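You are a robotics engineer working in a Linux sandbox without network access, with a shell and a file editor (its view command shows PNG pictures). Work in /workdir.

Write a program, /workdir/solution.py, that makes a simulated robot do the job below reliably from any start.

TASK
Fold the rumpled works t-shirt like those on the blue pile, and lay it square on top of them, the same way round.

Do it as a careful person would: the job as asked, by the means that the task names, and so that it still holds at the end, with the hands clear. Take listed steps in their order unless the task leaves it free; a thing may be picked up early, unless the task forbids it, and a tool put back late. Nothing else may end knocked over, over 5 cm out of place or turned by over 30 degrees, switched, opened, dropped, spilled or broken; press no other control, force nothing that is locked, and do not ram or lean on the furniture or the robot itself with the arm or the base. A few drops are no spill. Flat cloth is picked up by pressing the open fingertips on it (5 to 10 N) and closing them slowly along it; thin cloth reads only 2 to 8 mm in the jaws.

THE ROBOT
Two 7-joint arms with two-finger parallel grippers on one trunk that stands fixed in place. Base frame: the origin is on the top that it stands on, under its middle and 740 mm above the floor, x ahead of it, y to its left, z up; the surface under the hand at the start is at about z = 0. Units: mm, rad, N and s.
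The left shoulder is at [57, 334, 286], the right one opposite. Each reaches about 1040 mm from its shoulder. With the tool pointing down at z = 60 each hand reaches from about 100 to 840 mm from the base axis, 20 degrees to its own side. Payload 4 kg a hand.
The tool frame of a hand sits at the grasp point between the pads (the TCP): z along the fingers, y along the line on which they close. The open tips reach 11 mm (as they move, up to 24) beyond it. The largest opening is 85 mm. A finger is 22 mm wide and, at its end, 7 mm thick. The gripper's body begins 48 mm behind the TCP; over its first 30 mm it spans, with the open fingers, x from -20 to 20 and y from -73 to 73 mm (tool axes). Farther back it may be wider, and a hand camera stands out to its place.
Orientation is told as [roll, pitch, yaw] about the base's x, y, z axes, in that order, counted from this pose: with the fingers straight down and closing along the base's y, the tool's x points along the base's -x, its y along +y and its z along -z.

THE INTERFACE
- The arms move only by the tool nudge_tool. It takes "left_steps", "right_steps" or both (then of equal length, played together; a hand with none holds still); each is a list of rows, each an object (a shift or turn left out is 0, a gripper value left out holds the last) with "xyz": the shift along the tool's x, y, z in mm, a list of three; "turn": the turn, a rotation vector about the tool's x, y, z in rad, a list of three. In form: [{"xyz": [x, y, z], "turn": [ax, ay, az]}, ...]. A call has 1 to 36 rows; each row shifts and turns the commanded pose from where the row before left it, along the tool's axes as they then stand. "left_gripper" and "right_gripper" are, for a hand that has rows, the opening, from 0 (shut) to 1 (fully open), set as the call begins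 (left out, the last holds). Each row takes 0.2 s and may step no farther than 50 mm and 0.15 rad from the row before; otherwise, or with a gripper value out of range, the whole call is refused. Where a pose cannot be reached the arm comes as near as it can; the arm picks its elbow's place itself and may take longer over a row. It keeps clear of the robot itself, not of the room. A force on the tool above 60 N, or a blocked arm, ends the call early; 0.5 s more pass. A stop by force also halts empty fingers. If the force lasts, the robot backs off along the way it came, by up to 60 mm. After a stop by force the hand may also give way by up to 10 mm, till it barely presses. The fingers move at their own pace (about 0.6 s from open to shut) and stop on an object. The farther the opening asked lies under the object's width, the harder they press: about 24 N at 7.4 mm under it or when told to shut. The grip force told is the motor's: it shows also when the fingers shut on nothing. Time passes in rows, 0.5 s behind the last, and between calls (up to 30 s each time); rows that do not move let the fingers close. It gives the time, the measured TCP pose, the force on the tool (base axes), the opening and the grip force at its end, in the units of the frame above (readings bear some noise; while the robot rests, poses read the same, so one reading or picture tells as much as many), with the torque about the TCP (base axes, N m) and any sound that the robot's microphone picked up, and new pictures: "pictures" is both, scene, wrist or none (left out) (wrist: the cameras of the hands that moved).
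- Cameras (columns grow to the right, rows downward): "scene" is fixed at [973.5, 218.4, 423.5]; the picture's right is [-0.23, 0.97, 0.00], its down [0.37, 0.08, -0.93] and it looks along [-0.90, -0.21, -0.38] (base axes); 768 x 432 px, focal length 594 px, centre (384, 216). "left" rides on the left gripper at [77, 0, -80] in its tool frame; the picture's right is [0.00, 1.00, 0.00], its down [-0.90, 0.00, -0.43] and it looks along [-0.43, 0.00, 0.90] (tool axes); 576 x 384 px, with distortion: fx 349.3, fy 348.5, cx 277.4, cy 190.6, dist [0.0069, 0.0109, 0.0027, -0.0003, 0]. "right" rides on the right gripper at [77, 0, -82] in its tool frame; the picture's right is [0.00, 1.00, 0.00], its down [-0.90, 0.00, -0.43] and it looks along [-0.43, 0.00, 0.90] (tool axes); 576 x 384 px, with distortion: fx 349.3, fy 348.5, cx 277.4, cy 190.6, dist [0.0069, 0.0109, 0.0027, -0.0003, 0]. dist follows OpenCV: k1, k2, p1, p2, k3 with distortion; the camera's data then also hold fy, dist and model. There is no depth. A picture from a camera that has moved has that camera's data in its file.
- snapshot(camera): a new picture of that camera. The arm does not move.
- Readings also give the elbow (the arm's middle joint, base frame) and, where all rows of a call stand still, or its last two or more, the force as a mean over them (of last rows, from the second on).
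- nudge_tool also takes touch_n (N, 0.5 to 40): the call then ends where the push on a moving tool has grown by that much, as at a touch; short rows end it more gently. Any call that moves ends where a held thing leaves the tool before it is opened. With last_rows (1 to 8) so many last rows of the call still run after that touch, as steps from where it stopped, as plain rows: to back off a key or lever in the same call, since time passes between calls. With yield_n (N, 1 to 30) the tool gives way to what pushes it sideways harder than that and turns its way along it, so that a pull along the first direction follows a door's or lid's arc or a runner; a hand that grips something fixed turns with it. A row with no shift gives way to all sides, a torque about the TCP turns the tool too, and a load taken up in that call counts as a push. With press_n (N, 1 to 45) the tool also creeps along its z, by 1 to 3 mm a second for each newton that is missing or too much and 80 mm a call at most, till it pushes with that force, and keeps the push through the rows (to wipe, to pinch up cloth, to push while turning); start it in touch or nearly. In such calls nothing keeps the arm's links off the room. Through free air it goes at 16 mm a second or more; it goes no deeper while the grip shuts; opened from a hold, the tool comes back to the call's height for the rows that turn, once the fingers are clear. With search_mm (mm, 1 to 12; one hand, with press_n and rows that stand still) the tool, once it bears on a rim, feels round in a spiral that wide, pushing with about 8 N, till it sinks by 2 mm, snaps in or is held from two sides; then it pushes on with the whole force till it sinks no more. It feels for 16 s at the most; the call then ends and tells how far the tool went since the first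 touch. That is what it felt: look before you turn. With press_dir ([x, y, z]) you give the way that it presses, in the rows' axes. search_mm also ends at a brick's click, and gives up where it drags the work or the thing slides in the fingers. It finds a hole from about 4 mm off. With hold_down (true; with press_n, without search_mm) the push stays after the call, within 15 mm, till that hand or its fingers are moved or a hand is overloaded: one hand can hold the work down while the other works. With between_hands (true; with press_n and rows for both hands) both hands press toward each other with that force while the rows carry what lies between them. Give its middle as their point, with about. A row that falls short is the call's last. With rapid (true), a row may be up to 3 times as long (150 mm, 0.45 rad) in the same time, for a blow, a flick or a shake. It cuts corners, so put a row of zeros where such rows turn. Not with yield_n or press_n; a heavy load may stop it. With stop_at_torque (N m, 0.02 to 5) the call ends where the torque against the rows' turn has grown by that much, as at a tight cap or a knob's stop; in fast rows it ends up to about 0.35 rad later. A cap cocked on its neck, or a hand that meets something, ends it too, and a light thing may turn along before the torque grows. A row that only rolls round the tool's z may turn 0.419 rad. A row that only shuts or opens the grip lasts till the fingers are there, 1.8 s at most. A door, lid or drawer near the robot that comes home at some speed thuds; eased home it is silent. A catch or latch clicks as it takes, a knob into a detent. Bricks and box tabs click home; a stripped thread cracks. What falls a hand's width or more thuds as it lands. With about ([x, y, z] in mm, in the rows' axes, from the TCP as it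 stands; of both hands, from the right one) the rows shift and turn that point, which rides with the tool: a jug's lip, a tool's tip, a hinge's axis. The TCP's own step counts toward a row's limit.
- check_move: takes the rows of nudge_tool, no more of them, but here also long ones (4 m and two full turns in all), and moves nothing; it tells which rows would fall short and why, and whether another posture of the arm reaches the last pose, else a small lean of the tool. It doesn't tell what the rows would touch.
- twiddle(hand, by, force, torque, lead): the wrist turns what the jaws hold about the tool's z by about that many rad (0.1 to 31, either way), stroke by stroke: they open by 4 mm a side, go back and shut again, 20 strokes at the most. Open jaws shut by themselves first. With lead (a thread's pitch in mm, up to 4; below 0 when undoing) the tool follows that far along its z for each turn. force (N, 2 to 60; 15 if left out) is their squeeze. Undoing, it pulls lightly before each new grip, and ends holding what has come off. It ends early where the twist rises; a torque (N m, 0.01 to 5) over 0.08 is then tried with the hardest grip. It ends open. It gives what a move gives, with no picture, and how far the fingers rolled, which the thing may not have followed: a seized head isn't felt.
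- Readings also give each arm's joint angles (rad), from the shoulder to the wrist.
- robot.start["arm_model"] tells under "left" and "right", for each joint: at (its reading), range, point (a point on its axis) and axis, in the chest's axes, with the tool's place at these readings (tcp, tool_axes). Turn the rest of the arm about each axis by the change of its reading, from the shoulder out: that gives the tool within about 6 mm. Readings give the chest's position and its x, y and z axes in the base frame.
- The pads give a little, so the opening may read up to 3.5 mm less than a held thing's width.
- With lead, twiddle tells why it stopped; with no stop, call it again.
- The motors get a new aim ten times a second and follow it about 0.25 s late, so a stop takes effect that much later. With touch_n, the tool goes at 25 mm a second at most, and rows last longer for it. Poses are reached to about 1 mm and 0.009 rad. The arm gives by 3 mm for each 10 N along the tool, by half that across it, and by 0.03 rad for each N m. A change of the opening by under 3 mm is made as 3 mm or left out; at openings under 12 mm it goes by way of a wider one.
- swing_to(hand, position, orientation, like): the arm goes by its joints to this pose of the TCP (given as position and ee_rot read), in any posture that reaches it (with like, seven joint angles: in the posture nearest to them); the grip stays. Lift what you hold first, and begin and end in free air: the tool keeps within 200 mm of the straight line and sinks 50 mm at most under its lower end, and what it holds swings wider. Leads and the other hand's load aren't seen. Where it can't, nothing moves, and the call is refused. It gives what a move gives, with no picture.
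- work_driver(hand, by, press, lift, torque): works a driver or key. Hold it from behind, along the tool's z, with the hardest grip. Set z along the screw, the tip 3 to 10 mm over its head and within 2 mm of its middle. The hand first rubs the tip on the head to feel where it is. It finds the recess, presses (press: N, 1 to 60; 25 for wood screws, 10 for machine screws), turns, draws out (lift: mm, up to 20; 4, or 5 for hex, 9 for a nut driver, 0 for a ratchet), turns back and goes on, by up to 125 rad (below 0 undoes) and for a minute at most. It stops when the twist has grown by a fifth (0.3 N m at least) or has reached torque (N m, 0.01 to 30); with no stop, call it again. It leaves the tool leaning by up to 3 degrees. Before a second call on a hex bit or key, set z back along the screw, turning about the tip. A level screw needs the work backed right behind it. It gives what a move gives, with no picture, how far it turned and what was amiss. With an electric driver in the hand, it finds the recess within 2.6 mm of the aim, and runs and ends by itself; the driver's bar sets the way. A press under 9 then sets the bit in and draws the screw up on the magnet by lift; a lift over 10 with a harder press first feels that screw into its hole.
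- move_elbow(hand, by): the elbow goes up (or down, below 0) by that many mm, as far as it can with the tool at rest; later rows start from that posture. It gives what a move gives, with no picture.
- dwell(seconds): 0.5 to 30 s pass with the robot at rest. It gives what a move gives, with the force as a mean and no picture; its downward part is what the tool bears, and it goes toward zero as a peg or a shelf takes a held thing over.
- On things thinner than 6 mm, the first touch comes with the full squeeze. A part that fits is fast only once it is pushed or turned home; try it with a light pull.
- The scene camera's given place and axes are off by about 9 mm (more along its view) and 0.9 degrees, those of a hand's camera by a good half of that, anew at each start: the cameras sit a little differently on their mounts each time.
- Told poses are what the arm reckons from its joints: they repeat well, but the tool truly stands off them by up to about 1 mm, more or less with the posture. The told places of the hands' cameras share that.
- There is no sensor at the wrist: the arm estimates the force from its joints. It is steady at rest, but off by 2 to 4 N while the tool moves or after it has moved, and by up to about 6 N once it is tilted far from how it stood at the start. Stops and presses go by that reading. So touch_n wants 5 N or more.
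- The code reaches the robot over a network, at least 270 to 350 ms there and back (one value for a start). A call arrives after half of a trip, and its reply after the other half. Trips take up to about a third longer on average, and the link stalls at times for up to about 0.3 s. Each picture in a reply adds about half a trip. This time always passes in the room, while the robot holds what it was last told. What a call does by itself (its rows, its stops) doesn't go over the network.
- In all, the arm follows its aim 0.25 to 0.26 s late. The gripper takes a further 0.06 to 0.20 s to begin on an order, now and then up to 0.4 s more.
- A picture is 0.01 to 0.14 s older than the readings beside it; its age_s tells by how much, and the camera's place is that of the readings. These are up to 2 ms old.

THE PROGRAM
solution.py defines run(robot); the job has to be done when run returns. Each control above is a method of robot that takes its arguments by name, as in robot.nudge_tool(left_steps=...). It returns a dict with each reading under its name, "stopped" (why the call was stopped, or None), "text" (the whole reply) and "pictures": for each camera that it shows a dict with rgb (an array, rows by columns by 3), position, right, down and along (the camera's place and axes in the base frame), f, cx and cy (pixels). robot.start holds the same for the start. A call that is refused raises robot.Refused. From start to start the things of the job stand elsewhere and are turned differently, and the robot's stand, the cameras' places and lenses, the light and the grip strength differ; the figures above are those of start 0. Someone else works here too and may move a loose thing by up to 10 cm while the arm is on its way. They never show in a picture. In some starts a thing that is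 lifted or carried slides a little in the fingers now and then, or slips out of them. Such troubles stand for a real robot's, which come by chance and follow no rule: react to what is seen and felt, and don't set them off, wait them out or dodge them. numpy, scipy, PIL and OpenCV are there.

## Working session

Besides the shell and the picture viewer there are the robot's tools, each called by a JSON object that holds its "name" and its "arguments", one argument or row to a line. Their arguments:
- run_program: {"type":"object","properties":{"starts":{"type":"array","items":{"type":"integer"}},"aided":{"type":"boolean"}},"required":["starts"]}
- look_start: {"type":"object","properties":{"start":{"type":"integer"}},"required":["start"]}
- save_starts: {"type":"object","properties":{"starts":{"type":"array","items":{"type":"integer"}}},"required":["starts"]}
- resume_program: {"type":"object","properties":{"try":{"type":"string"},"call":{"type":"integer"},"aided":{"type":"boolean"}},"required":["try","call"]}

Start 0 reads:
t: 0.0
left_position: [466.7, 278.2, 294.1]
left_ee_rot: [0.0, -0.003, -0.002]
left_wrist_force: [0.0, 0.0, 0.0]
left_moment: [0.0, 0.0, 0.0]
left_grip_width: 85.1
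left_finger_force: 0.1
left_joint angles: [-0.661, 0.527, -1.239, 1.573, 0.504, 1.401, 2.52]
left_elbow: [217.1, 464.1, 653.1]
right_position: [444.9, -116.9, 287.8]
right_ee_rot: [0.002, -0.002, 0.0]
right_wrist_force: [0.0, 0.0, 0.0]
right_moment: [0.0, 0.0, 0.0]
right_grip_width: 85.1
right_finger_force: 0.0
right_joint angles: [0.065, 0.405, -0.646, 1.499, 0.246, 1.318, 2.409]
right_elbow: [221.9, -325.9, 673.8]
chest position: [0.1, -0.1, 285.8]
chest axes: [[1.0, -0.0002, 0.0], [0.0002, 1.0, 0.0], [0.0, 0.0, 1.0]]
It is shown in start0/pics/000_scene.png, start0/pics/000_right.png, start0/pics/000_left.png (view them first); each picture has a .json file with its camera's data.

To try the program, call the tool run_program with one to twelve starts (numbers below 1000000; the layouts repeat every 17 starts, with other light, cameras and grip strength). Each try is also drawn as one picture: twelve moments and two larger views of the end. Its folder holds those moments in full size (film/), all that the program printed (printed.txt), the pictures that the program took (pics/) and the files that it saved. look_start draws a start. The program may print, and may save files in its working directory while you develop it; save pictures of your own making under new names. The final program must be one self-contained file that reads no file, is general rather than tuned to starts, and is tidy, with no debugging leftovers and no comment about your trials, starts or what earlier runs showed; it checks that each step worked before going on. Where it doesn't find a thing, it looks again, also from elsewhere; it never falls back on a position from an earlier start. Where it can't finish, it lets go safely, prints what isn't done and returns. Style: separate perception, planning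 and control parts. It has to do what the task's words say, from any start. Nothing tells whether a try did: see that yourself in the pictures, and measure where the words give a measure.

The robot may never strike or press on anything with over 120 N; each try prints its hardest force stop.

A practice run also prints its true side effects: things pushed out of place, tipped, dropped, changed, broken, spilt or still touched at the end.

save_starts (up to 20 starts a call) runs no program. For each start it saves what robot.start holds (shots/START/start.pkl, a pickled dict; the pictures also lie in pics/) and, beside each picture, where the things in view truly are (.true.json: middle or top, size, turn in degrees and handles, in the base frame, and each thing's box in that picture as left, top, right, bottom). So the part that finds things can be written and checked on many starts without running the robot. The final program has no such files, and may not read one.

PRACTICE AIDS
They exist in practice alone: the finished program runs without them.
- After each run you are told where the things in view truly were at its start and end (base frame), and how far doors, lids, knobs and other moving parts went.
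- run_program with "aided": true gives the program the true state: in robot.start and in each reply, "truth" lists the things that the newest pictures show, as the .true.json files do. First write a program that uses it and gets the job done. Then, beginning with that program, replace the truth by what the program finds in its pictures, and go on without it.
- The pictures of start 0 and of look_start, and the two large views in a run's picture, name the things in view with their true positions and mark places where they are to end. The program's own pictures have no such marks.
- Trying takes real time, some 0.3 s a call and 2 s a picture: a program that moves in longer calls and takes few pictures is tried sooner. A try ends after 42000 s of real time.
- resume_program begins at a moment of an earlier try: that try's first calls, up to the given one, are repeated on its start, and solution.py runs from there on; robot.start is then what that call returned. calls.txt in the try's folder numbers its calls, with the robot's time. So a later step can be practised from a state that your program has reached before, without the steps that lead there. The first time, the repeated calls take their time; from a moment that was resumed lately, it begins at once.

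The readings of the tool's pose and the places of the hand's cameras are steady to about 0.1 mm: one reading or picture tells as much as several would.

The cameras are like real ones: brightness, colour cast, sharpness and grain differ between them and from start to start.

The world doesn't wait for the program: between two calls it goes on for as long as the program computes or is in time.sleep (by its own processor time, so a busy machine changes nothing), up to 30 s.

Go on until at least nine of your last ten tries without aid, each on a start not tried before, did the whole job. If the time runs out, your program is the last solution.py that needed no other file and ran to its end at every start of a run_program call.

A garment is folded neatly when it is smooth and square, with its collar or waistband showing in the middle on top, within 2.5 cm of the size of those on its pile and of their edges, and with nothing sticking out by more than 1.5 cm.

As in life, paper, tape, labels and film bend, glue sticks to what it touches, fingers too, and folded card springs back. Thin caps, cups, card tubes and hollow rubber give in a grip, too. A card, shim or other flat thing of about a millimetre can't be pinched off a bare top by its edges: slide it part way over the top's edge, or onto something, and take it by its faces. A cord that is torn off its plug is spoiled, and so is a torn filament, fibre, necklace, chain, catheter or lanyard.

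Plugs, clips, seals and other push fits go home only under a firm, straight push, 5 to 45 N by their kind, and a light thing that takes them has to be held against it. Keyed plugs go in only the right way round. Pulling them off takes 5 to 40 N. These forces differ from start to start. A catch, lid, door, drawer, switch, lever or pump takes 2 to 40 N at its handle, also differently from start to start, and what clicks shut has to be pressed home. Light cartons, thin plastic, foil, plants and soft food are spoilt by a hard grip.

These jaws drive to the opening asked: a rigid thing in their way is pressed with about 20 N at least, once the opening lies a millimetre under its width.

```bash
cd /workdir; ls -laR . | head -50; cat start0/pics/*.json; nproc; free -g; python3 -c "import numpy, scipy, cv2, PIL; print(numpy.__version__, scipy.__version__, cv2.__version__, PIL.__version__)"; pip list 2>/dev/null
```

```text
.:
total 16
drwxr-xr-x  4 agent agent 4096 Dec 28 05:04 .
drwxr-xr-x 22 root  root  4096 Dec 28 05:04 ..
drwxr-xr-x  2 agent agent 4096 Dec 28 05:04 pics
drwxr-xr-x  3 agent agent 4096 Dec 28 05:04 start0

./pics:
total 8
drwxr-xr-x 2 agent agent 4096 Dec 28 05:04 .
drwxr-xr-x 4 agent agent 4096 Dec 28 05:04 ..

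./start0:
total 12
drwxr-xr-x 3 agent agent 4096 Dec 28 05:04 .
drwxr-xr-x 4 agent agent 4096 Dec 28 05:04 ..
drwxr-xr-x 2 agent agent 4096 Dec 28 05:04 pics

./start0/pics:
total 1128
drwxr-xr-x 2 agent agent   4096 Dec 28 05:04 .
drwxr-xr-x 3 agent agent   4096 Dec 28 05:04 ..
-rw-r--r-- 1 agent agent    268 Jan  1  1970 000_left.json
-rw-r--r-- 1 agent agent 292897 Jan  1  1970 000_left.png
-rw-r--r-- 1 agent agent    267 Jan  1  1970 000_right.json
-rw-r--r-- 1 agent agent 287133 Jan  1  1970 000_right.png
-rw-r--r-- 1 agent agent    194 Jan  1  1970 000_scene.json
-rw-r--r-- 1 agent agent 547942 Jan  1  1970 000_scene.png
{"position": [390.2, 278.5, 373.0], "right": [0.002, 1.0, -0.0001], "down": [0.9019, -0.0018, 0.432], "along": [0.432, -0.001, -0.9019], "f": 349.3, "cx": 277.4, "cy": 190.6, "fy": 348.5, "dist": [0.0069, 0.0109, 0.0027, -0.0003, 0], "model": "radial", "age_s": 0.052}{"position": [367.1, -116.2, 367.6], "right": [0.0004, 1.0, 0.0011], "down": [0.9028, -0.0008, 0.43], "along": [0.43, 0.0008, -0.9028], "f": 349.3, "cx": 277.4, "cy": 190.6, "fy": 348.5, "dist": [0.0069, 0.0109, 0.0027, -0.0003, 0], "model": "radial", "age_s": 0.038}{"position": [973.5, 218.4, 423.5], "right": [-0.2251, 0.9743, 0.0], "down": [0.3654, 0.0844, -0.927], "along": [-0.9032, -0.2086, -0.3751], "f": 593.5, "cx": 384.0, "cy": 216.0, "age_s": 0.047}2
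               total        used        free      shared  buff/cache   available
Mem:               3           0           3           0           0           3
Swap:              0           0           0
2.3.5 1.16.1 4.12.0 12.3.0
```

View /workdir/start0/pics/000_scene.png

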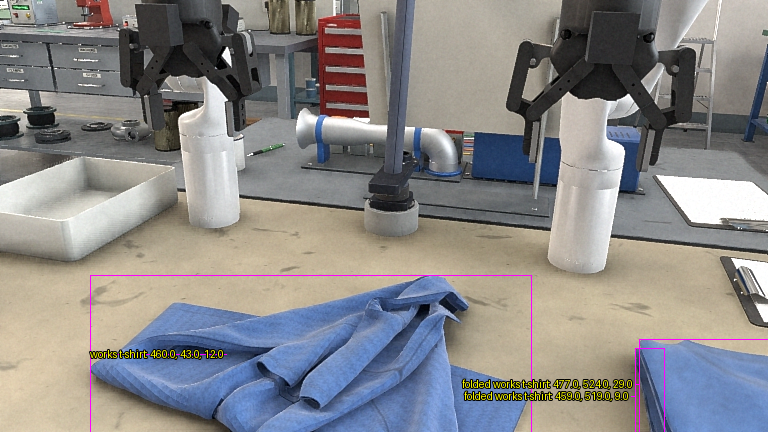

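View /workdir/start0/pics/000_right.png

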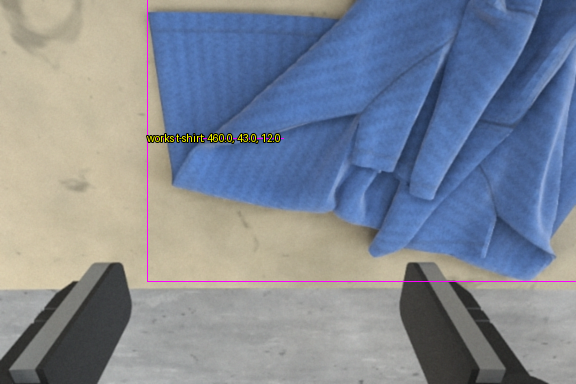

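View /workdir/start0/pics/000_left.png

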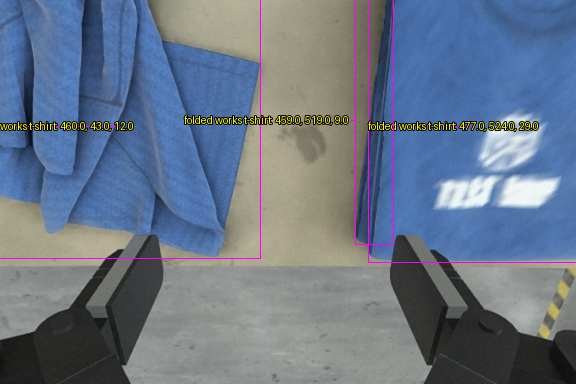

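{"name": "save_starts", "arguments": {
  "starts": [0,1,2,3,4,5,6,7,8,9,10,11,12,13,14,15,16]
}}

```text
shots/0: start.pkl, pics/000_scene.true.json, pics/000_right.true.json, pics/000_left.true.json
shots/1: start.pkl, pics/000_scene.true.json, pics/000_right.true.json, pics/000_left.true.json
shots/2: start.pkl, pics/000_scene.true.json, pics/000_right.true.json, pics/000_left.true.json
shots/3: start.pkl, pics/000_scene.true.json, pics/000_right.true.json, pics/000_left.true.json
shots/4: start.pkl, pics/000_scene.true.json, pics/000_right.true.json, pics/000_left.true.json
shots/5: start.pkl, pics/000_scene.true.json, pics/000_right.true.json, pics/000_left.true.json
shots/6: start.pkl, pics/000_scene.true.json, pics/000_right.true.json, pics/000_left.true.json
shots/7: start.pkl, pics/000_scene.true.json, pics/000_right.true.json, pics/000_left.true.json
shots/8: start.pkl, pics/000_scene.true.json, pics/000_right.true.json, pics/000_left.true.json
shots/9: start.pkl, pics/000_scene.true.json, pics/000_right.true.json, pics/000_left.true.json
shots/10: start.pkl, pics/000_scene.true.json, pics/000_right.true.json, pics/000_left.true.json
shots/11: start.pkl, pics/000_scene.true.json, pics/000_right.true.json, pics/000_left.true.json
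shots/12: start.pkl, pics/000_scene.true.json, pics/000_right.true.json, pics/000_left.true.json
shots/13: start.pkl, pics/000_scene.true.json, pics/000_right.true.json, pics/000_left.true.json
shots/14: start.pkl, pics/000_scene.true.json, pics/000_right.true.json, pics/000_left.true.json
shots/15: start.pkl, pics/000_scene.true.json, pics/000_right.true.json, pics/000_left.true.json
shots/16: start.pkl, pics/000_scene.true.json, pics/000_right.true.json, pics/000_left.true.json
```

{"name": "look_start", "arguments": {
  "start": 1
}}

```text
t: 0.0
left_position: [416.5, 194.5, 292.3]
left_ee_rot: [0.0, 0.0, 0.0]
left_wrist_force: [0.0, 0.0, 0.0]
left_moment: [0.0, 0.0, 0.0]
left_grip_width: 85.0
left_finger_force: 0.1
left_joint angles: [-0.017, 0.23, -0.469, 1.674, 0.108, 1.264, 2.667]
left_elbow: [152.9, 338.0, 696.1]
right_position: [451.5, -86.8, 259.3]
right_ee_rot: [0.0, 0.0, 0.0]
right_wrist_force: [0.0, 0.0, 0.0]
right_moment: [0.0, 0.0, 0.0]
right_grip_width: 85.0
right_finger_force: 0.0
right_joint angles: [0.215, 0.454, -0.517, 1.494, 0.23, 1.255, 2.382]
right_elbow: [239.1, -296.9, 665.1]
chest position: [-0.0, -0.2, 285.7]
chest axes: [[1.0, -0.0002, 0.0], [0.0002, 1.0, 0.0], [0.0, 0.0, 1.0]]
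pictures: runs/002_start1/pics/000_scene.png, runs/002_start1/pics/000_right.png, runs/002_start1/pics/000_left.png
```

```bash
cd /workdir; ls shots/0 shots/0/pics; cat shots/0/pics/*.true.json; echo; python3 -c "
import pickle
d=pickle.load(open('shots/0/start.pkl','rb'))
for k,v in d.items():
    if k=='pictures':
        for c,p in v.items(): print(c,{a:(b if a!='rgb' else b.shape) for a,b in p.items()})
    else: print(k,v)
"
mkdir -p tmp; python3 -c "
from PIL import Image
import numpy as np
for part,(a,b) in enumerate([(0,6),(6,12),(12,17)]):
    W=Image.new('RGB',(512+2*432,288*(b-a)))
    for i in range(a,b):
        s=Image.open(f'shots/{i}/pics/000_scene.png').resize((512,288))
        r=Image.open(f'shots/{i}/pics/000_right.png').resize((432,288))
        l=Image.open(f'shots/{i}/pics/000_left.png').resize((432,288))
        W.paste(s,(0,288*(i-a)));W.paste(r,(512,288*(i-a)));W.paste(l,(512+432,288*(i-a)))
    W.save(f'tmp/sheet{part}.png')
"
```

```text
shots/0:
pics
start.pkl

shots/0/pics:
000_left.json
000_left.png
000_left.true.json
000_right.json
000_right.png
000_right.true.json
000_scene.json
000_scene.png
000_scene.true.json
{"time_s": 0.0, "things": [{"name": "works t-shirt", "centre": [460.0, 43.0, 12.0], "corners": [[667.0, 200.0, 1.0], [258.0, 173.0, 5.0], [362.0, -232.0, 2.0], [528.0, -232.0, 4.0]], "top_z": 49.0, "own_corners": [[426.0, 261.0, 2.0], [362.0, -232.0, 2.0], [508.0, 23.0, 34.0], [608.0, 26.0, 28.0]], "lies_open": 0.37, "neck": [281.0, 155.0, 2.0], "box": [-25, -9, 260, 258]}, {"name": "folded works t-shirt", "centre": [477.0, 524.0, 29.0], "size": [286.0, 372.0, 20.0], "yaw": 91.0, "tilt": 0, "foot_top_z": [20.0, 39.0], "box": [368, -9, 579, 262]}, {"name": "folded works t-shirt", "centre": [459.0, 519.0, 9.0], "size": [286.0, 372.0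, 20.0], "yaw": 89.0, "tilt": 0, "foot_top_z": [-4.0, 22.0], "box": [355, -7, 393, 244]}]}{"time_s": 0.0, "things": [{"name": "works t-shirt", "centre": [460.0, 43.0, 12.0], "corners": [[667.0, 200.0, 1.0], [258.0, 173.0, 5.0], [362.0, -232.0, 2.0], [528.0, -232.0, 4.0]], "top_z": 49.0, "own_corners": [[426.0, 261.0, 2.0], [362.0, -232.0, 2.0], [508.0, 23.0, 34.0], [608.0, 26.0, 28.0]], "lies_open": 0.37, "neck": [281.0, 155.0, 2.0], "box": [147, -9, 579, 281]}, {"name": "folded works t-shirt", "centre": [477.0, 524.0, 29.0], "size": [286.0, 372.0, 20.0], "yaw": 91.0, "tilt": 0, "foot_top_z": [20.0, 39.0]}, {"name": "folded works t-shirt", "centre": [459.0, 519.0, 9.0], "size": [286.0, 372.0, 20.0], "yaw": 89.0, "tilt": 0, "foot_top_z": [-4.0, 22.0]}]}{"time_s": 0.0, "things": [{"name": "works t-shirt", "centre": [460.0, 43.0, 12.0], "corners": [[667.0, 200.0, 1.0], [258.0, 173.0, 5.0], [362.0, -232.0, 2.0], [528.0, -232.0, 4.0]], "top_z": 49.0, "own_corners": [[426.0, 261.0, 2.0], [362.0, -232.0, 2.0], [508.0, 23.0, 34.0], [608.0, 26.0, 28.0]], "lies_open": 0.37, "neck": [281.0, 155.0, 2.0], "box": [90, 275, 531, 432]}, {"name": "folded works t-shirt", "centre": [477.0, 524.0, 29.0], "size": [286.0, 372.0, 20.0], "yaw": 91.0, "tilt": 0, "foot_top_z": [20.0, 39.0], "box": [639, 339, 768, 432]}, {"name": "folded works t-shirt", "centre": [459.0, 519.0, 9.0], "size": [286.0, 372.0, 20.0], "yaw": 89.0, "tilt": 0, "foot_top_z": [-4.0, 22.0], "box": [635, 348, 664, 432]}]}
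stopped None
text t: 0.0
left_position: [466.7, 278.2, 294.1]
left_ee_rot: [0.0, -0.003, -0.002]
left_wrist_force: [0.0, 0.0, 0.0]
left_moment: [0.0, 0.0, 0.0]
left_grip_width: 85.1
left_finger_force: 0.1
left_joint angles: [-0.661, 0.527, -1.239, 1.573, 0.504, 1.401, 2.52]
left_elbow: [217.1, 464.1, 653.1]
right_position: [444.9, -116.9, 287.8]
right_ee_rot: [0.002, -0.002, 0.0]
right_wrist_force: [0.0, 0.0, 0.0]
right_moment: [0.0, 0.0, 0.0]
right_grip_width: 85.1
right_finger_force: 0.0
right_joint angles: [0.065, 0.405, -0.646, 1.499, 0.246, 1.318, 2.409]
right_elbow: [221.9, -325.9, 673.8]
chest position: [0.1, -0.1, 285.8]
chest axes: [[1.0, -0.0002, 0.0], [0.0002, 1.0, 0.0], [0.0, 0.0, 1.0]]
t 0.0
left_position [466.7, 278.2, 294.1]
left_ee_rot [0.0, -0.003, -0.002]
left_wrist_force [0.0, 0.0, 0.0]
left_moment [0.0, 0.0, 0.0]
left_grip_width 85.1
left_finger_force 0.1
left_joint angles [-0.661, 0.527, -1.239, 1.573, 0.504, 1.401, 2.52]
left_elbow [217.1, 464.1, 653.1]
right_position [444.9, -116.9, 287.8]
right_ee_rot [0.002, -0.002, 0.0]
right_wrist_force [0.0, 0.0, 0.0]
right_moment [0.0, 0.0, 0.0]
right_grip_width 85.1
right_finger_force 0.0
right_joint angles [0.065, 0.405, -0.646, 1.499, 0.246, 1.318, 2.409]
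right_elbow [221.9, -325.9, 673.8]
chest position [0.1, -0.1, 285.8]
chest axes [[1.0, -0.0002, 0.0], [0.0002, 1.0, 0.0], [0.0, 0.0, 1.0]]
scene {'position': array([973.5, 218.4, 423.5]), 'right': array([-0.2251,  0.9743,  0.    ]), 'down': array([ 0.3654,  0.0844, -0.927 ]), 'along': array([-0.9032, -0.2086, -0.3751]), 'f': 593.5, 'cx': 384.0, 'cy': 216.0, 'age_s': 0.047, 'rgb': (432, 768, 3)}
right {'position': array([ 367.1, -116.2,  367.6]), 'right': array([4.0e-04, 1.0e+00, 1.1e-03]), 'down': array([ 9.028e-01, -8.000e-04,  4.300e-01]), 'along': array([ 4.300e-01,  8.000e-04, -9.028e-01]), 'f': 349.3, 'cx': 277.4, 'cy': 190.6, 'fy': 348.5, 'dist': array([ 0.0069,  0.0109,  0.0027, -0.0003,  0.    ]), 'model': 'radial', 'age_s': 0.038, 'rgb': (384, 576, 3)}
left {'position': array([390.2, 278.5, 373. ]), 'right': array([ 2.e-03,  1.e+00, -1.e-04]), 'down': array([ 0.9019, -0.0018,  0.432 ]), 'along': array([ 0.432 , -0.001 , -0.9019]), 'f': 349.3, 'cx': 277.4, 'cy': 190.6, 'fy': 348.5, 'dist': array([ 0.0069,  0.0109,  0.0027, -0.0003,  0.    ]), 'model': 'radial', 'age_s': 0.052, 'rgb': (384, 576, 3)}
arm_model {'left': {'at': [-0.66078, 0.52657, -1.23953, 1.57324, 0.50457, 1.40185, 2.52113], 'range': [[-3.05433, 3.05433], [-2.19911, 2.19911], [-3.05433, 3.05433], [0.03491, 2.53073], [-3.05433, 3.05433], [-2.04204, 2.04204], [-3.05433, 3.05433]], 'point': [[60.0, 330.0, -128.3], [56.7, 334.2, 0.0], [136.3, 404.2, 181.9], [216.9, 464.2, 366.8], [381.1, 339.6, 335.4], [465.9, 278.6, 317.8], [466.3, 278.4, 150.4]], 'axis': [[0.0, 0.0, -1.0], [-0.6138, 0.7895, 0.0], [0.3967, 0.3084, 0.8646], [0.4458, 0.7585, -0.4752], [0.8014, -0.5747, -0.1655], [0.583, 0.8125, 0.0019], [0.0032, 0.0, -1.0]], 'slides': [False, False, False, False, False, False, False], 'tcp': [466.8, 278.4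, 8.3], 'tool_axes': [[-1.0, 0.002, -0.0032], [0.002, 1.0, 0.0], [0.0032, 0.0, -1.0]]}, 'right': {'at': [0.06528, 0.40492, -0.6449, 1.49994, 0.24679, 1.31737, 2.40821], 'range': [[-3.05433, 3.05433], [-2.19911, 2.19911], [-3.05433, 3.05433], [0.03491, 2.53073], [-3.05433, 3.05433], [-2.04204, 2.04204], [-3.05433, 3.05433]], 'point': [[60.0, -330.0, -128.3], [60.4, -335.4, 0.0], [143.5, -336.3, 193.4], [222.3, -326.1, 388.3], [368.5, -186.2, 337.9], [444.7, -117.4, 311.5], [444.7, -117.0, 144.0]], 'axis': [[0.0, 0.0, 1.0], [-0.0652, 0.9979, 0.0], [-0.3932, -0.0257, -0.9191], [-0.6034, 0.7614, 0.2368], [-0.7198, -0.6479, 0.249], [-0.669, 0.7433, 0.0003], [-0.0011, -0.0014, 1.0]], 'slides': [False, False, False, False, False, False, False], 'tcp': [444.9, -116.8, 2.0], 'tool_axes': [[-1.0, 0.0006, -0.0011], [0.0006, 1.0, 0.0014], [0.0011, 0.0014, -1.0]]}}
```

View /workdir/tmp/sheet0.png

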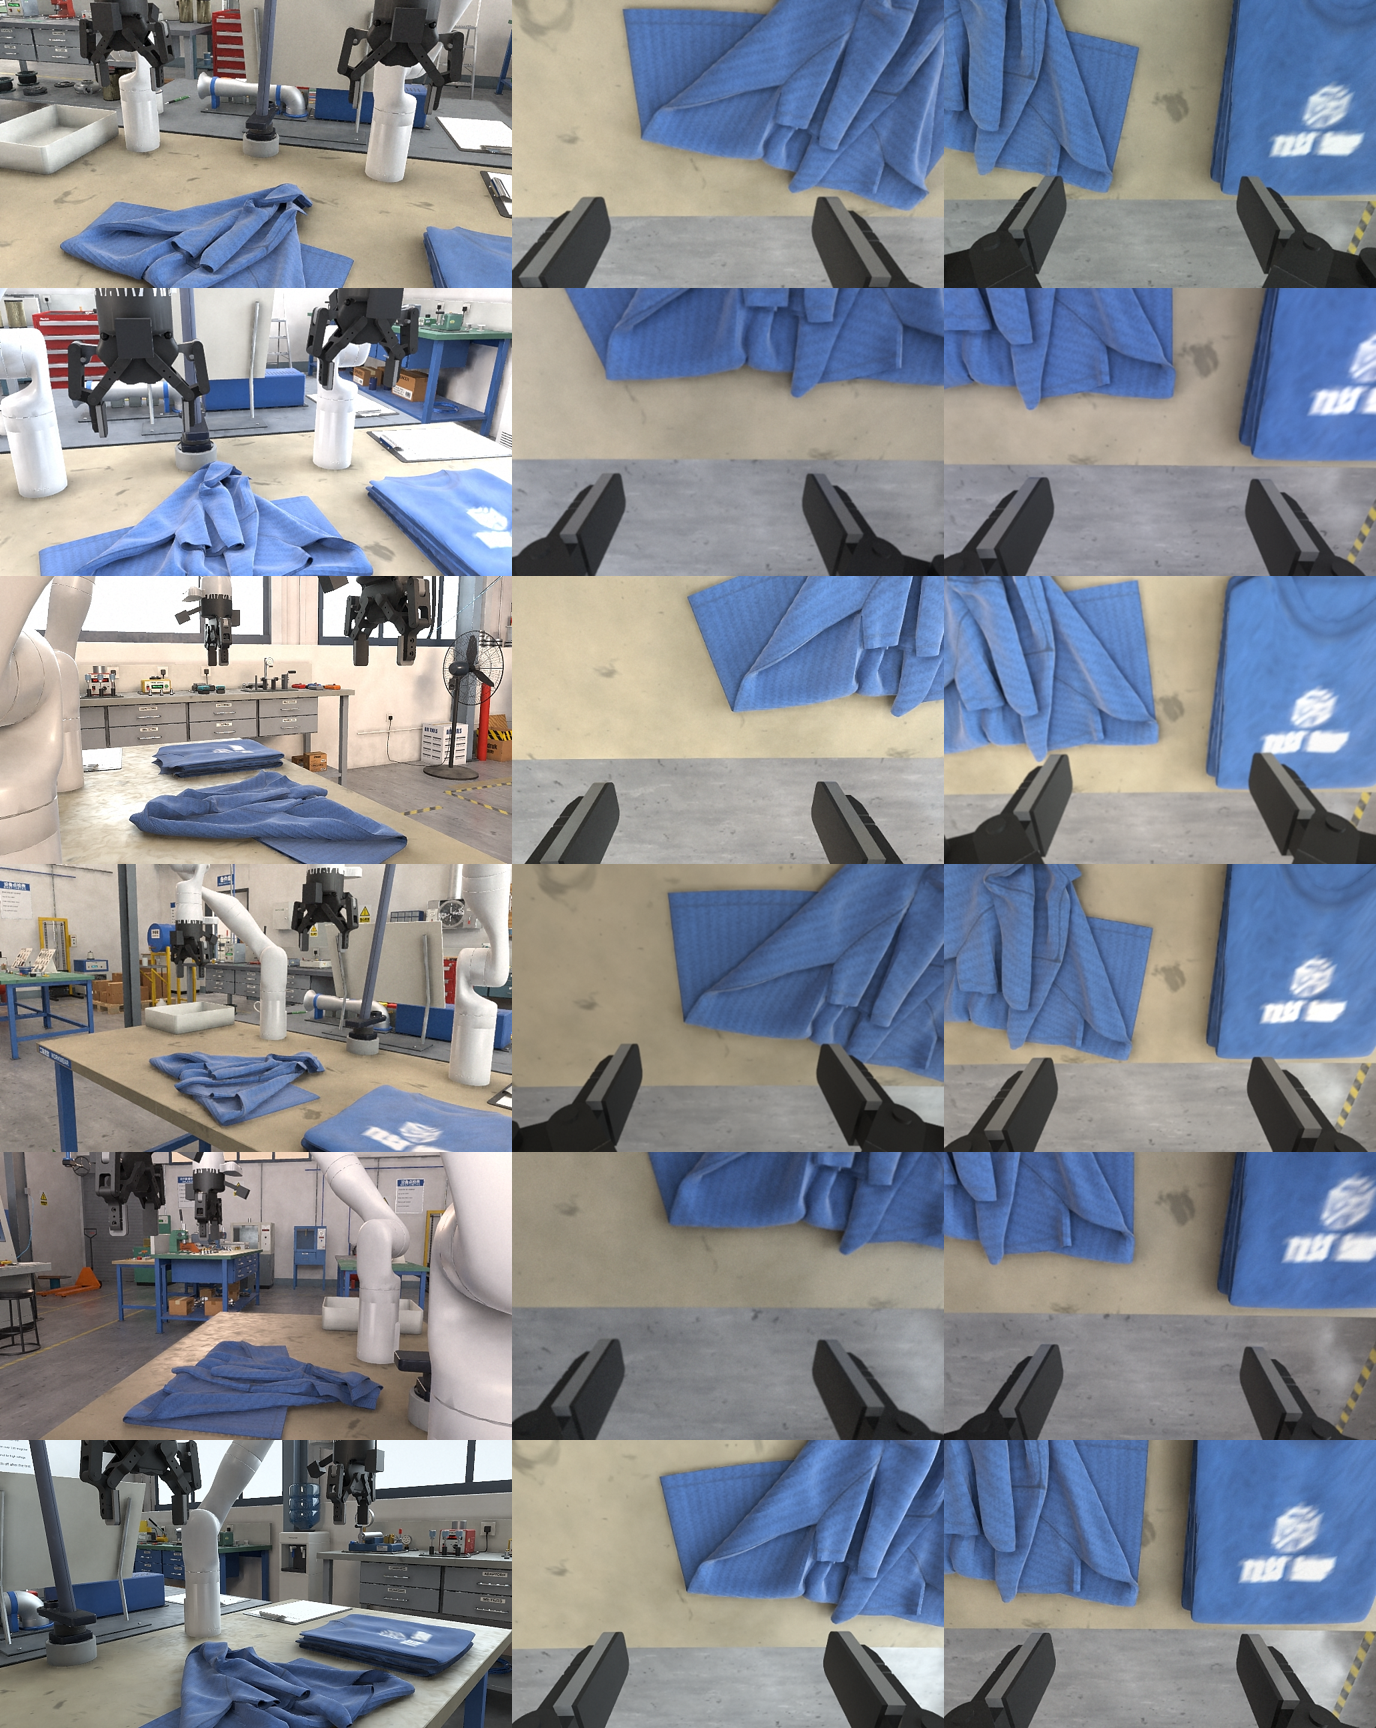

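View /workdir/tmp/sheet1.png

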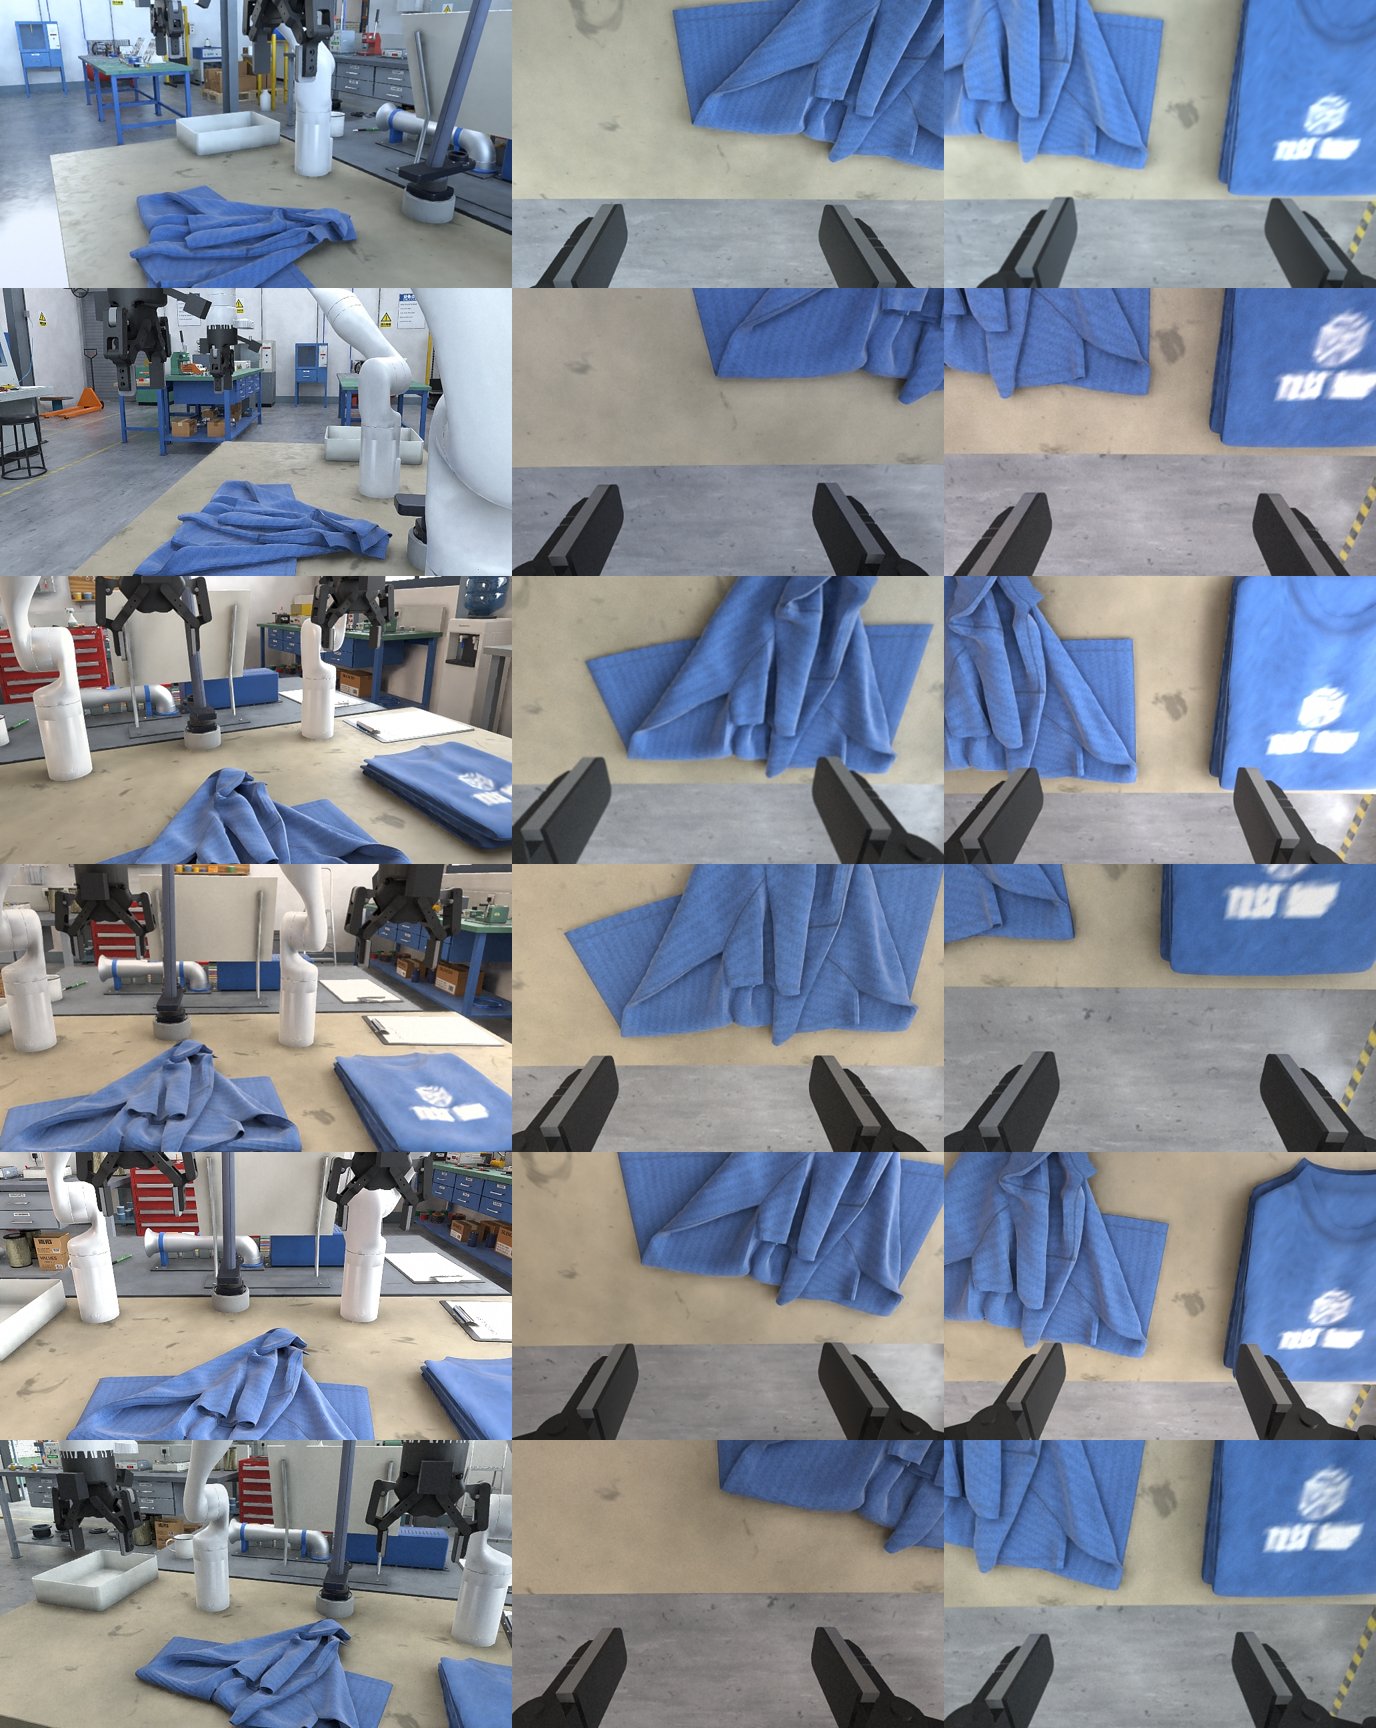

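View /workdir/tmp/sheet2.png

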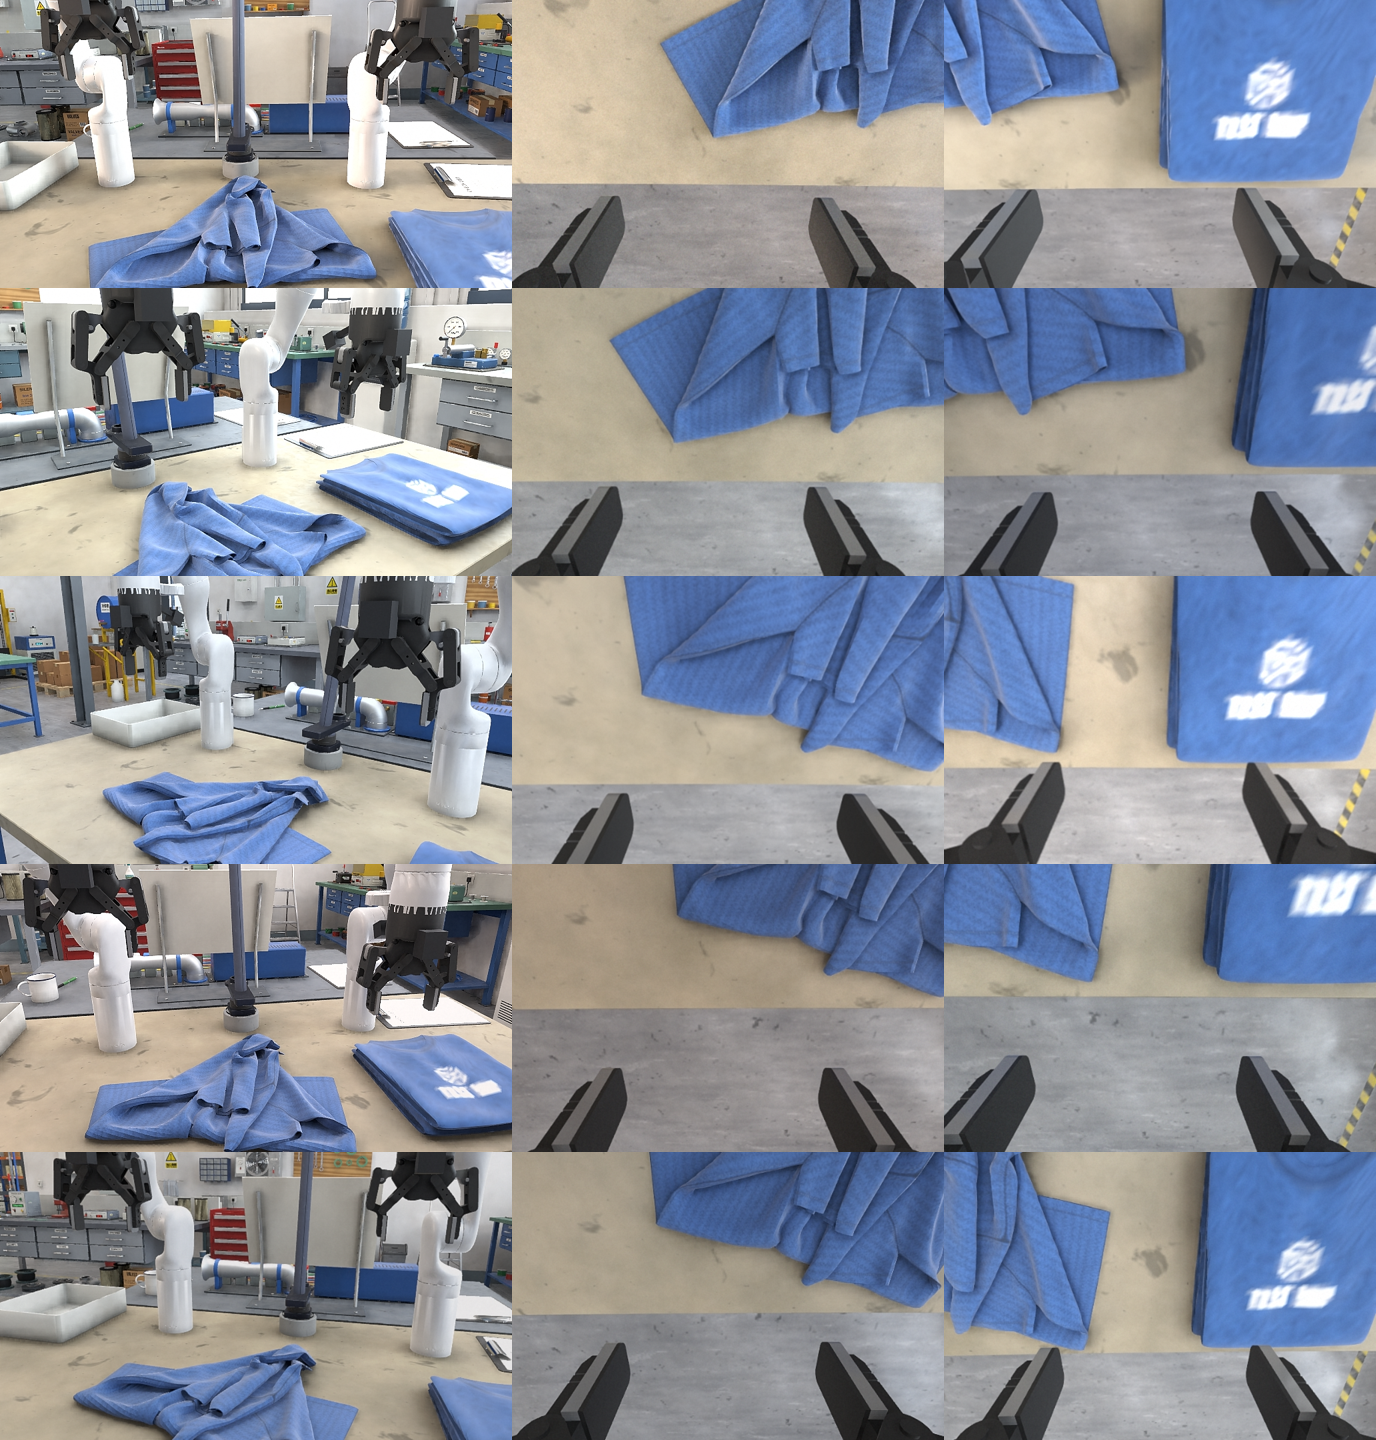

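```bash
cd /workdir; python3 -c "
import json,pickle,numpy as np
for i in range(17):
    t=json.load(open(f'shots/{i}/pics/000_scene.true.json'))['things']
    d=pickle.load(open(f'shots/{i}/start.pkl','rb'))
    s=t[0]
    oc=np.array(s['own_corners'])
    v=oc[0]-oc[1]
    print(i,s['centre'],s['own_corners'],s['neck'],'hem',round(np.linalg.norm(v)),round(np.degrees(np.arctan2(v[1],v[0])),1))
    for u in t[1:]: print('     ',u['name'],u.get('centre'),u.get('size'),u.get('yaw'),u.get('foot_top_z'))
    print('      ',d['chest position'],d['chest axes'][0],d['pictures']['scene']['position'], d['pictures']['left']['f'], d['pictures']['left']['rgb'].shape, d['arm_model']['left']['point'][0])
"
```

```text
0 [460.0, 43.0, 12.0] [[426.0, 261.0, 2.0], [362.0, -232.0, 2.0], [508.0, 23.0, 34.0], [608.0, 26.0, 28.0]] [281.0, 155.0, 2.0] hem 497 82.6
      folded works t-shirt [477.0, 524.0, 29.0] [286.0, 372.0, 20.0] 91.0 [20.0, 39.0]
      folded works t-shirt [459.0, 519.0, 9.0] [286.0, 372.0, 20.0] 89.0 [-4.0, 22.0]
       [0.1, -0.1, 285.8] [1.0, -0.0002, 0.0] [973.5 218.4 423.5] 349.3 (384, 576, 3) [60.0, 330.0, -128.3]
1 [313.0, 13.0, 12.0] [[217.0, 211.0, 2.0], [298.0, -279.0, 2.0], [364.0, 7.0, 34.0], [459.0, 39.0, 28.0]] [109.0, 68.0, 2.0] hem 497 99.4
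      folded works t-shirt [377.0, 474.0, 29.0] [286.0, 372.0, 20.0] 91.0 [20.0, 39.0]
      folded works t-shirt [359.0, 469.0, 9.0] [286.0, 372.0, 20.0] 89.0 [-4.0, 22.0]
       [-0.0, -0.2, 285.7] [1.0, -0.0002, 0.0] [901.4 -61.7 414.5] 349.3 (384, 576, 3) [60.0, 330.0, -128.3]
2 [434.0, -26.0, 12.0] [[326.0, 166.0, 2.0], [437.0, -319.0, 2.0], [486.0, -29.0, 34.0], [579.0, 8.0, 28.0]] [227.0, 16.0, 2.0] hem 498 102.9
      folded works t-shirt [476.0, 424.0, 29.0] [286.0, 372.0, 20.0] 91.0 [20.0, 39.0]
      folded works t-shirt [459.0, 419.0, 9.0] [286.0, 372.0, 20.0] 89.0 [-4.0, 22.0]
       [-0.1, 0.1, 285.9] [1.0, 0.0, 0.0] [ 150.6 -741.8  293. ] 349.3 (384, 576, 3) [60.0, 330.0, -128.3]
3 [476.0, -84.0, 12.0] [[431.0, 132.0, 2.0], [390.0, -364.0, 2.0], [524.0, -102.0, 34.0], [624.0, -95.0, 28.0]] [292.0, 20.0, 2.0] hem 498 85.3
      folded works t-shirt [477.0, 374.0, 29.0] [286.0, 372.0, 20.0] 91.0 [20.0, 39.0]
      folded works t-shirt [459.0, 369.0, 9.0] [286.0, 372.0, 20.0] 89.0 [-4.0, 22.0]
       [0.1, 0.0, 285.7] [1.0, -0.0002, 0.0] [1141.3  604.8  337.2] 349.3 (384, 576, 3) [60.0, 330.0, -128.3]
4 [325.0, -102.0, 12.0] [[245.0, 103.0, 2.0], [288.0, -393.0, 2.0], [376.0, -112.0, 34.0], [473.0, -88.0, 28.0]] [126.0, -32.0, 2.0] hem 498 95.0
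      folded works t-shirt [377.0, 374.0, 29.0] [286.0, 372.0, 20.0] 91.0 [20.0, 39.0]
      folded works t-shirt [359.0, 369.0, 9.0] [286.0, 372.0, 20.0] 89.0 [-4.0, 22.0]
       [-0.2, 0.4, 285.7] [1.0, -0.0002, 0.0] [187.6 629.7 297.8] 349.3 (384, 576, 3) [60.0, 330.0, -128.3]
5 [457.0, 116.0, 12.0] [[390.0, 326.0, 2.0], [401.0, -171.0, 2.0], [507.0, 103.0, 34.0], [606.0, 121.0, 28.0]] [263.0, 200.0, 2.0] hem 497 91.3
      folded works t-shirt [477.0, 524.0, 29.0] [286.0, 372.0, 20.0] 91.0 [20.0, 39.0]
      folded works t-shirt [459.0, 519.0, 9.0] [286.0, 372.0, 20.0] 89.0 [-4.0, 22.0]
       [0.1, -0.0, 285.8] [1.0, -0.0002, 0.0] [ 859.2 -374.8  289.5] 349.3 (384, 576, 3) [60.0, 330.0, -128.3]
6 [427.0, -88.0, 12.0] [[368.0, 124.0, 2.0], [360.0, -373.0, 2.0], [477.0, -103.0, 34.0], [576.0, -89.0, 28.0]] [237.0, 3.0, 2.0] hem 497 89.1
      folded works t-shirt [477.0, 374.0, 29.0] [286.0, 372.0, 20.0] 91.0 [20.0, 39.0]
      folded works t-shirt [459.0, 369.0, 9.0] [286.0, 372.0, 20.0] 89.0 [-4.0, 22.0]
       [-0.0, -0.1, 285.9] [1.0, -0.0002, 0.0] [685.4 504.7 386.7] 349.3 (384, 576, 3) [60.0, 330.0, -128.3]
7 [316.0, -66.0, 12.0] [[233.0, 138.0, 2.0], [282.0, -357.0, 2.0], [366.0, -75.0, 34.0], [463.0, -50.0, 28.0]] [116.0, 2.0, 2.0] hem 497 95.7
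      folded works t-shirt [377.0, 374.0, 29.0] [286.0, 372.0, 20.0] 91.0 [20.0, 39.0]
      folded works t-shirt [359.0, 369.0, 9.0] [286.0, 372.0, 20.0] 89.0 [-4.0, 22.0]
       [0.1, 0.1, 285.9] [1.0, -0.0002, 0.0] [194.1 628.  343.1] 349.3 (384, 576, 3) [60.0, 330.0, -128.3]
8 [492.0, -51.0, 12.0] [[408.0, 153.0, 2.0], [459.0, -342.0, 2.0], [542.0, -60.0, 34.0], [639.0, -34.0, 28.0]] [292.0, 17.0, 2.0] hem 498 95.9
      folded works t-shirt [476.0, 424.0, 29.0] [286.0, 372.0, 20.0] 91.0 [20.0, 39.0]
      folded works t-shirt [459.0, 419.0, 9.0] [286.0, 372.0, 20.0] 89.0 [-4.0, 22.0]
       [-0.1, 0.1, 285.9] [1.0, 0.0, 0.0] [ 958.8 -205.2  361. ] 349.3 (384, 576, 3) [60.0, 330.0, -128.3]
9 [366.0, 43.0, 12.0] [[263.0, 238.0, 2.0], [362.0, -250.0, 2.0], [418.0, 39.0, 34.0], [512.0, 74.0, 28.0]] [161.0, 91.0, 2.0] hem 498 101.5
      folded works t-shirt [376.0, 524.0, 29.0] [286.0, 372.0, 20.0] 91.0 [20.0, 39.0]
      folded works t-shirt [359.0, 519.0, 9.0] [286.0, 372.0, 20.0] 89.0 [-4.0, 22.0]
       [0.0, 0.1, 285.9] [1.0, 0.0, 0.0] [1023.3  140.7  414.1] 349.3 (384, 576, 3) [60.0, 330.0, -128.3]
10 [426.0, 56.0, 12.0] [[377.0, 271.0, 2.0], [346.0, -226.0, 2.0], [475.0, 39.0, 34.0], [575.0, 49.0, 28.0]] [240.0, 155.0, 2.0] hem 498 86.4
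      folded works t-shirt [477.0, 524.0, 29.0] [286.0, 372.0, 20.0] 91.0 [20.0, 39.0]
      folded works t-shirt [459.0, 519.0, 9.0] [286.0, 372.0, 20.0] 89.0 [-4.0, 22.0]
       [0.0, -0.0, 285.9] [1.0, -0.0002, 0.0] [985.5  66.5 437.3] 349.3 (384, 576, 3) [60.0, 330.0, -128.3]
11 [353.0, -70.0, 12.0] [[312.0, 146.0, 2.0], [261.0, -349.0, 2.0], [400.0, -89.0, 34.0], [500.0, -84.0, 28.0]] [170.0, 36.0, 2.0] hem 498 84.1
      folded works t-shirt [377.0, 374.0, 29.0] [286.0, 372.0, 20.0] 91.0 [20.0, 39.0]
      folded works t-shirt [359.0, 369.0, 9.0] [286.0, 372.0, 20.0] 89.0 [-4.0, 22.0]
       [0.1, -0.1, 285.7] [1.0, -0.0002, 0.0] [974.2  75.3 452.4] 349.3 (384, 576, 3) [60.0, 330.0, -128.3]
12 [347.0, 38.0, 12.0] [[217.0, 216.0, 2.0], [383.0, -253.0, 2.0], [398.0, 41.0, 34.0], [486.0, 89.0, 28.0]] [137.0, 56.0, 2.0] hem 498 109.5
      folded works t-shirt [427.0, 474.0, 29.0] [286.0, 372.0, 20.0] 91.0 [20.0, 39.0]
      folded works t-shirt [409.0, 469.0, 9.0] [286.0, 372.0, 20.0] 89.0 [-4.0, 22.0]
       [0.0, -0.2, 285.7] [1.0, -0.0002, 0.0] [1015.6  121.8  412.9] 349.3 (384, 576, 3) [60.0, 330.0, -128.3]
13 [370.0, 29.0, 12.0] [[242.0, 209.0, 2.0], [405.0, -261.0, 2.0], [421.0, 32.0, 34.0], [510.0, 79.0, 28.0]] [160.0, 49.0, 2.0] hem 497 109.1
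      folded works t-shirt [427.0, 474.0, 29.0] [286.0, 372.0, 20.0] 91.0 [20.0, 39.0]
      folded works t-shirt [409.0, 469.0, 9.0] [286.0, 372.0, 20.0] 89.0 [-4.0, 22.0]
       [-0.0, -0.1, 285.9] [1.0, -0.0002, 0.0] [ 897.7 -270.2  374.6] 349.3 (384, 576, 3) [60.0, 330.0, -128.3]
14 [399.0, -7.0, 12.0] [[361.0, 210.0, 2.0], [304.0, -284.0, 2.0], [446.0, -27.0, 34.0], [547.0, -23.0, 28.0]] [218.0, 102.0, 2.0] hem 497 83.4
      folded works t-shirt [427.0, 474.0, 29.0] [286.0, 372.0, 20.0] 91.0 [20.0, 39.0]
      folded works t-shirt [409.0, 469.0, 9.0] [286.0, 372.0, 20.0] 89.0 [-4.0, 22.0]
       [0.1, 0.1, 285.7] [1.0, -0.0002, 0.0] [891.7 461.4 374. ] 349.3 (384, 576, 3) [60.0, 330.0, -128.3]
15 [359.0, -67.0, 12.0] [[323.0, 150.0, 2.0], [262.0, -344.0, 2.0], [407.0, -87.0, 34.0], [507.0, -84.0, 28.0]] [179.0, 43.0, 2.0] hem 498 83.0
      folded works t-shirt [377.0, 374.0, 29.0] [286.0, 372.0, 20.0] 91.0 [20.0, 39.0]
      folded works t-shirt [359.0, 369.0, 9.0] [286.0, 372.0, 20.0] 89.0 [-4.0, 22.0]
       [0.0, -0.1, 285.8] [1.0, -0.0002, 0.0] [1005.7 -167.3  444.7] 349.3 (384, 576, 3) [60.0, 330.0, -128.3]
16 [415.0, -66.0, 12.0] [[385.0, 152.0, 2.0], [311.0, -340.0, 2.0], [462.0, -88.0, 34.0], [562.0, -87.0, 28.0]] [238.0, 49.0, 2.0] hem 498 81.4
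      folded works t-shirt [427.0, 424.0, 29.0] [286.0, 372.0, 20.0] 91.0 [20.0, 39.0]
      folded works t-shirt [409.0, 419.0, 9.0] [286.0, 372.0, 20.0] 89.0 [-4.0, 22.0]
       [-0.0, 0.2, 285.7] [1.0, -0.0002, 0.0] [1036.6  118.2  365.4] 349.3 (384, 576, 3) [60.0, 330.0, -128.3]
```

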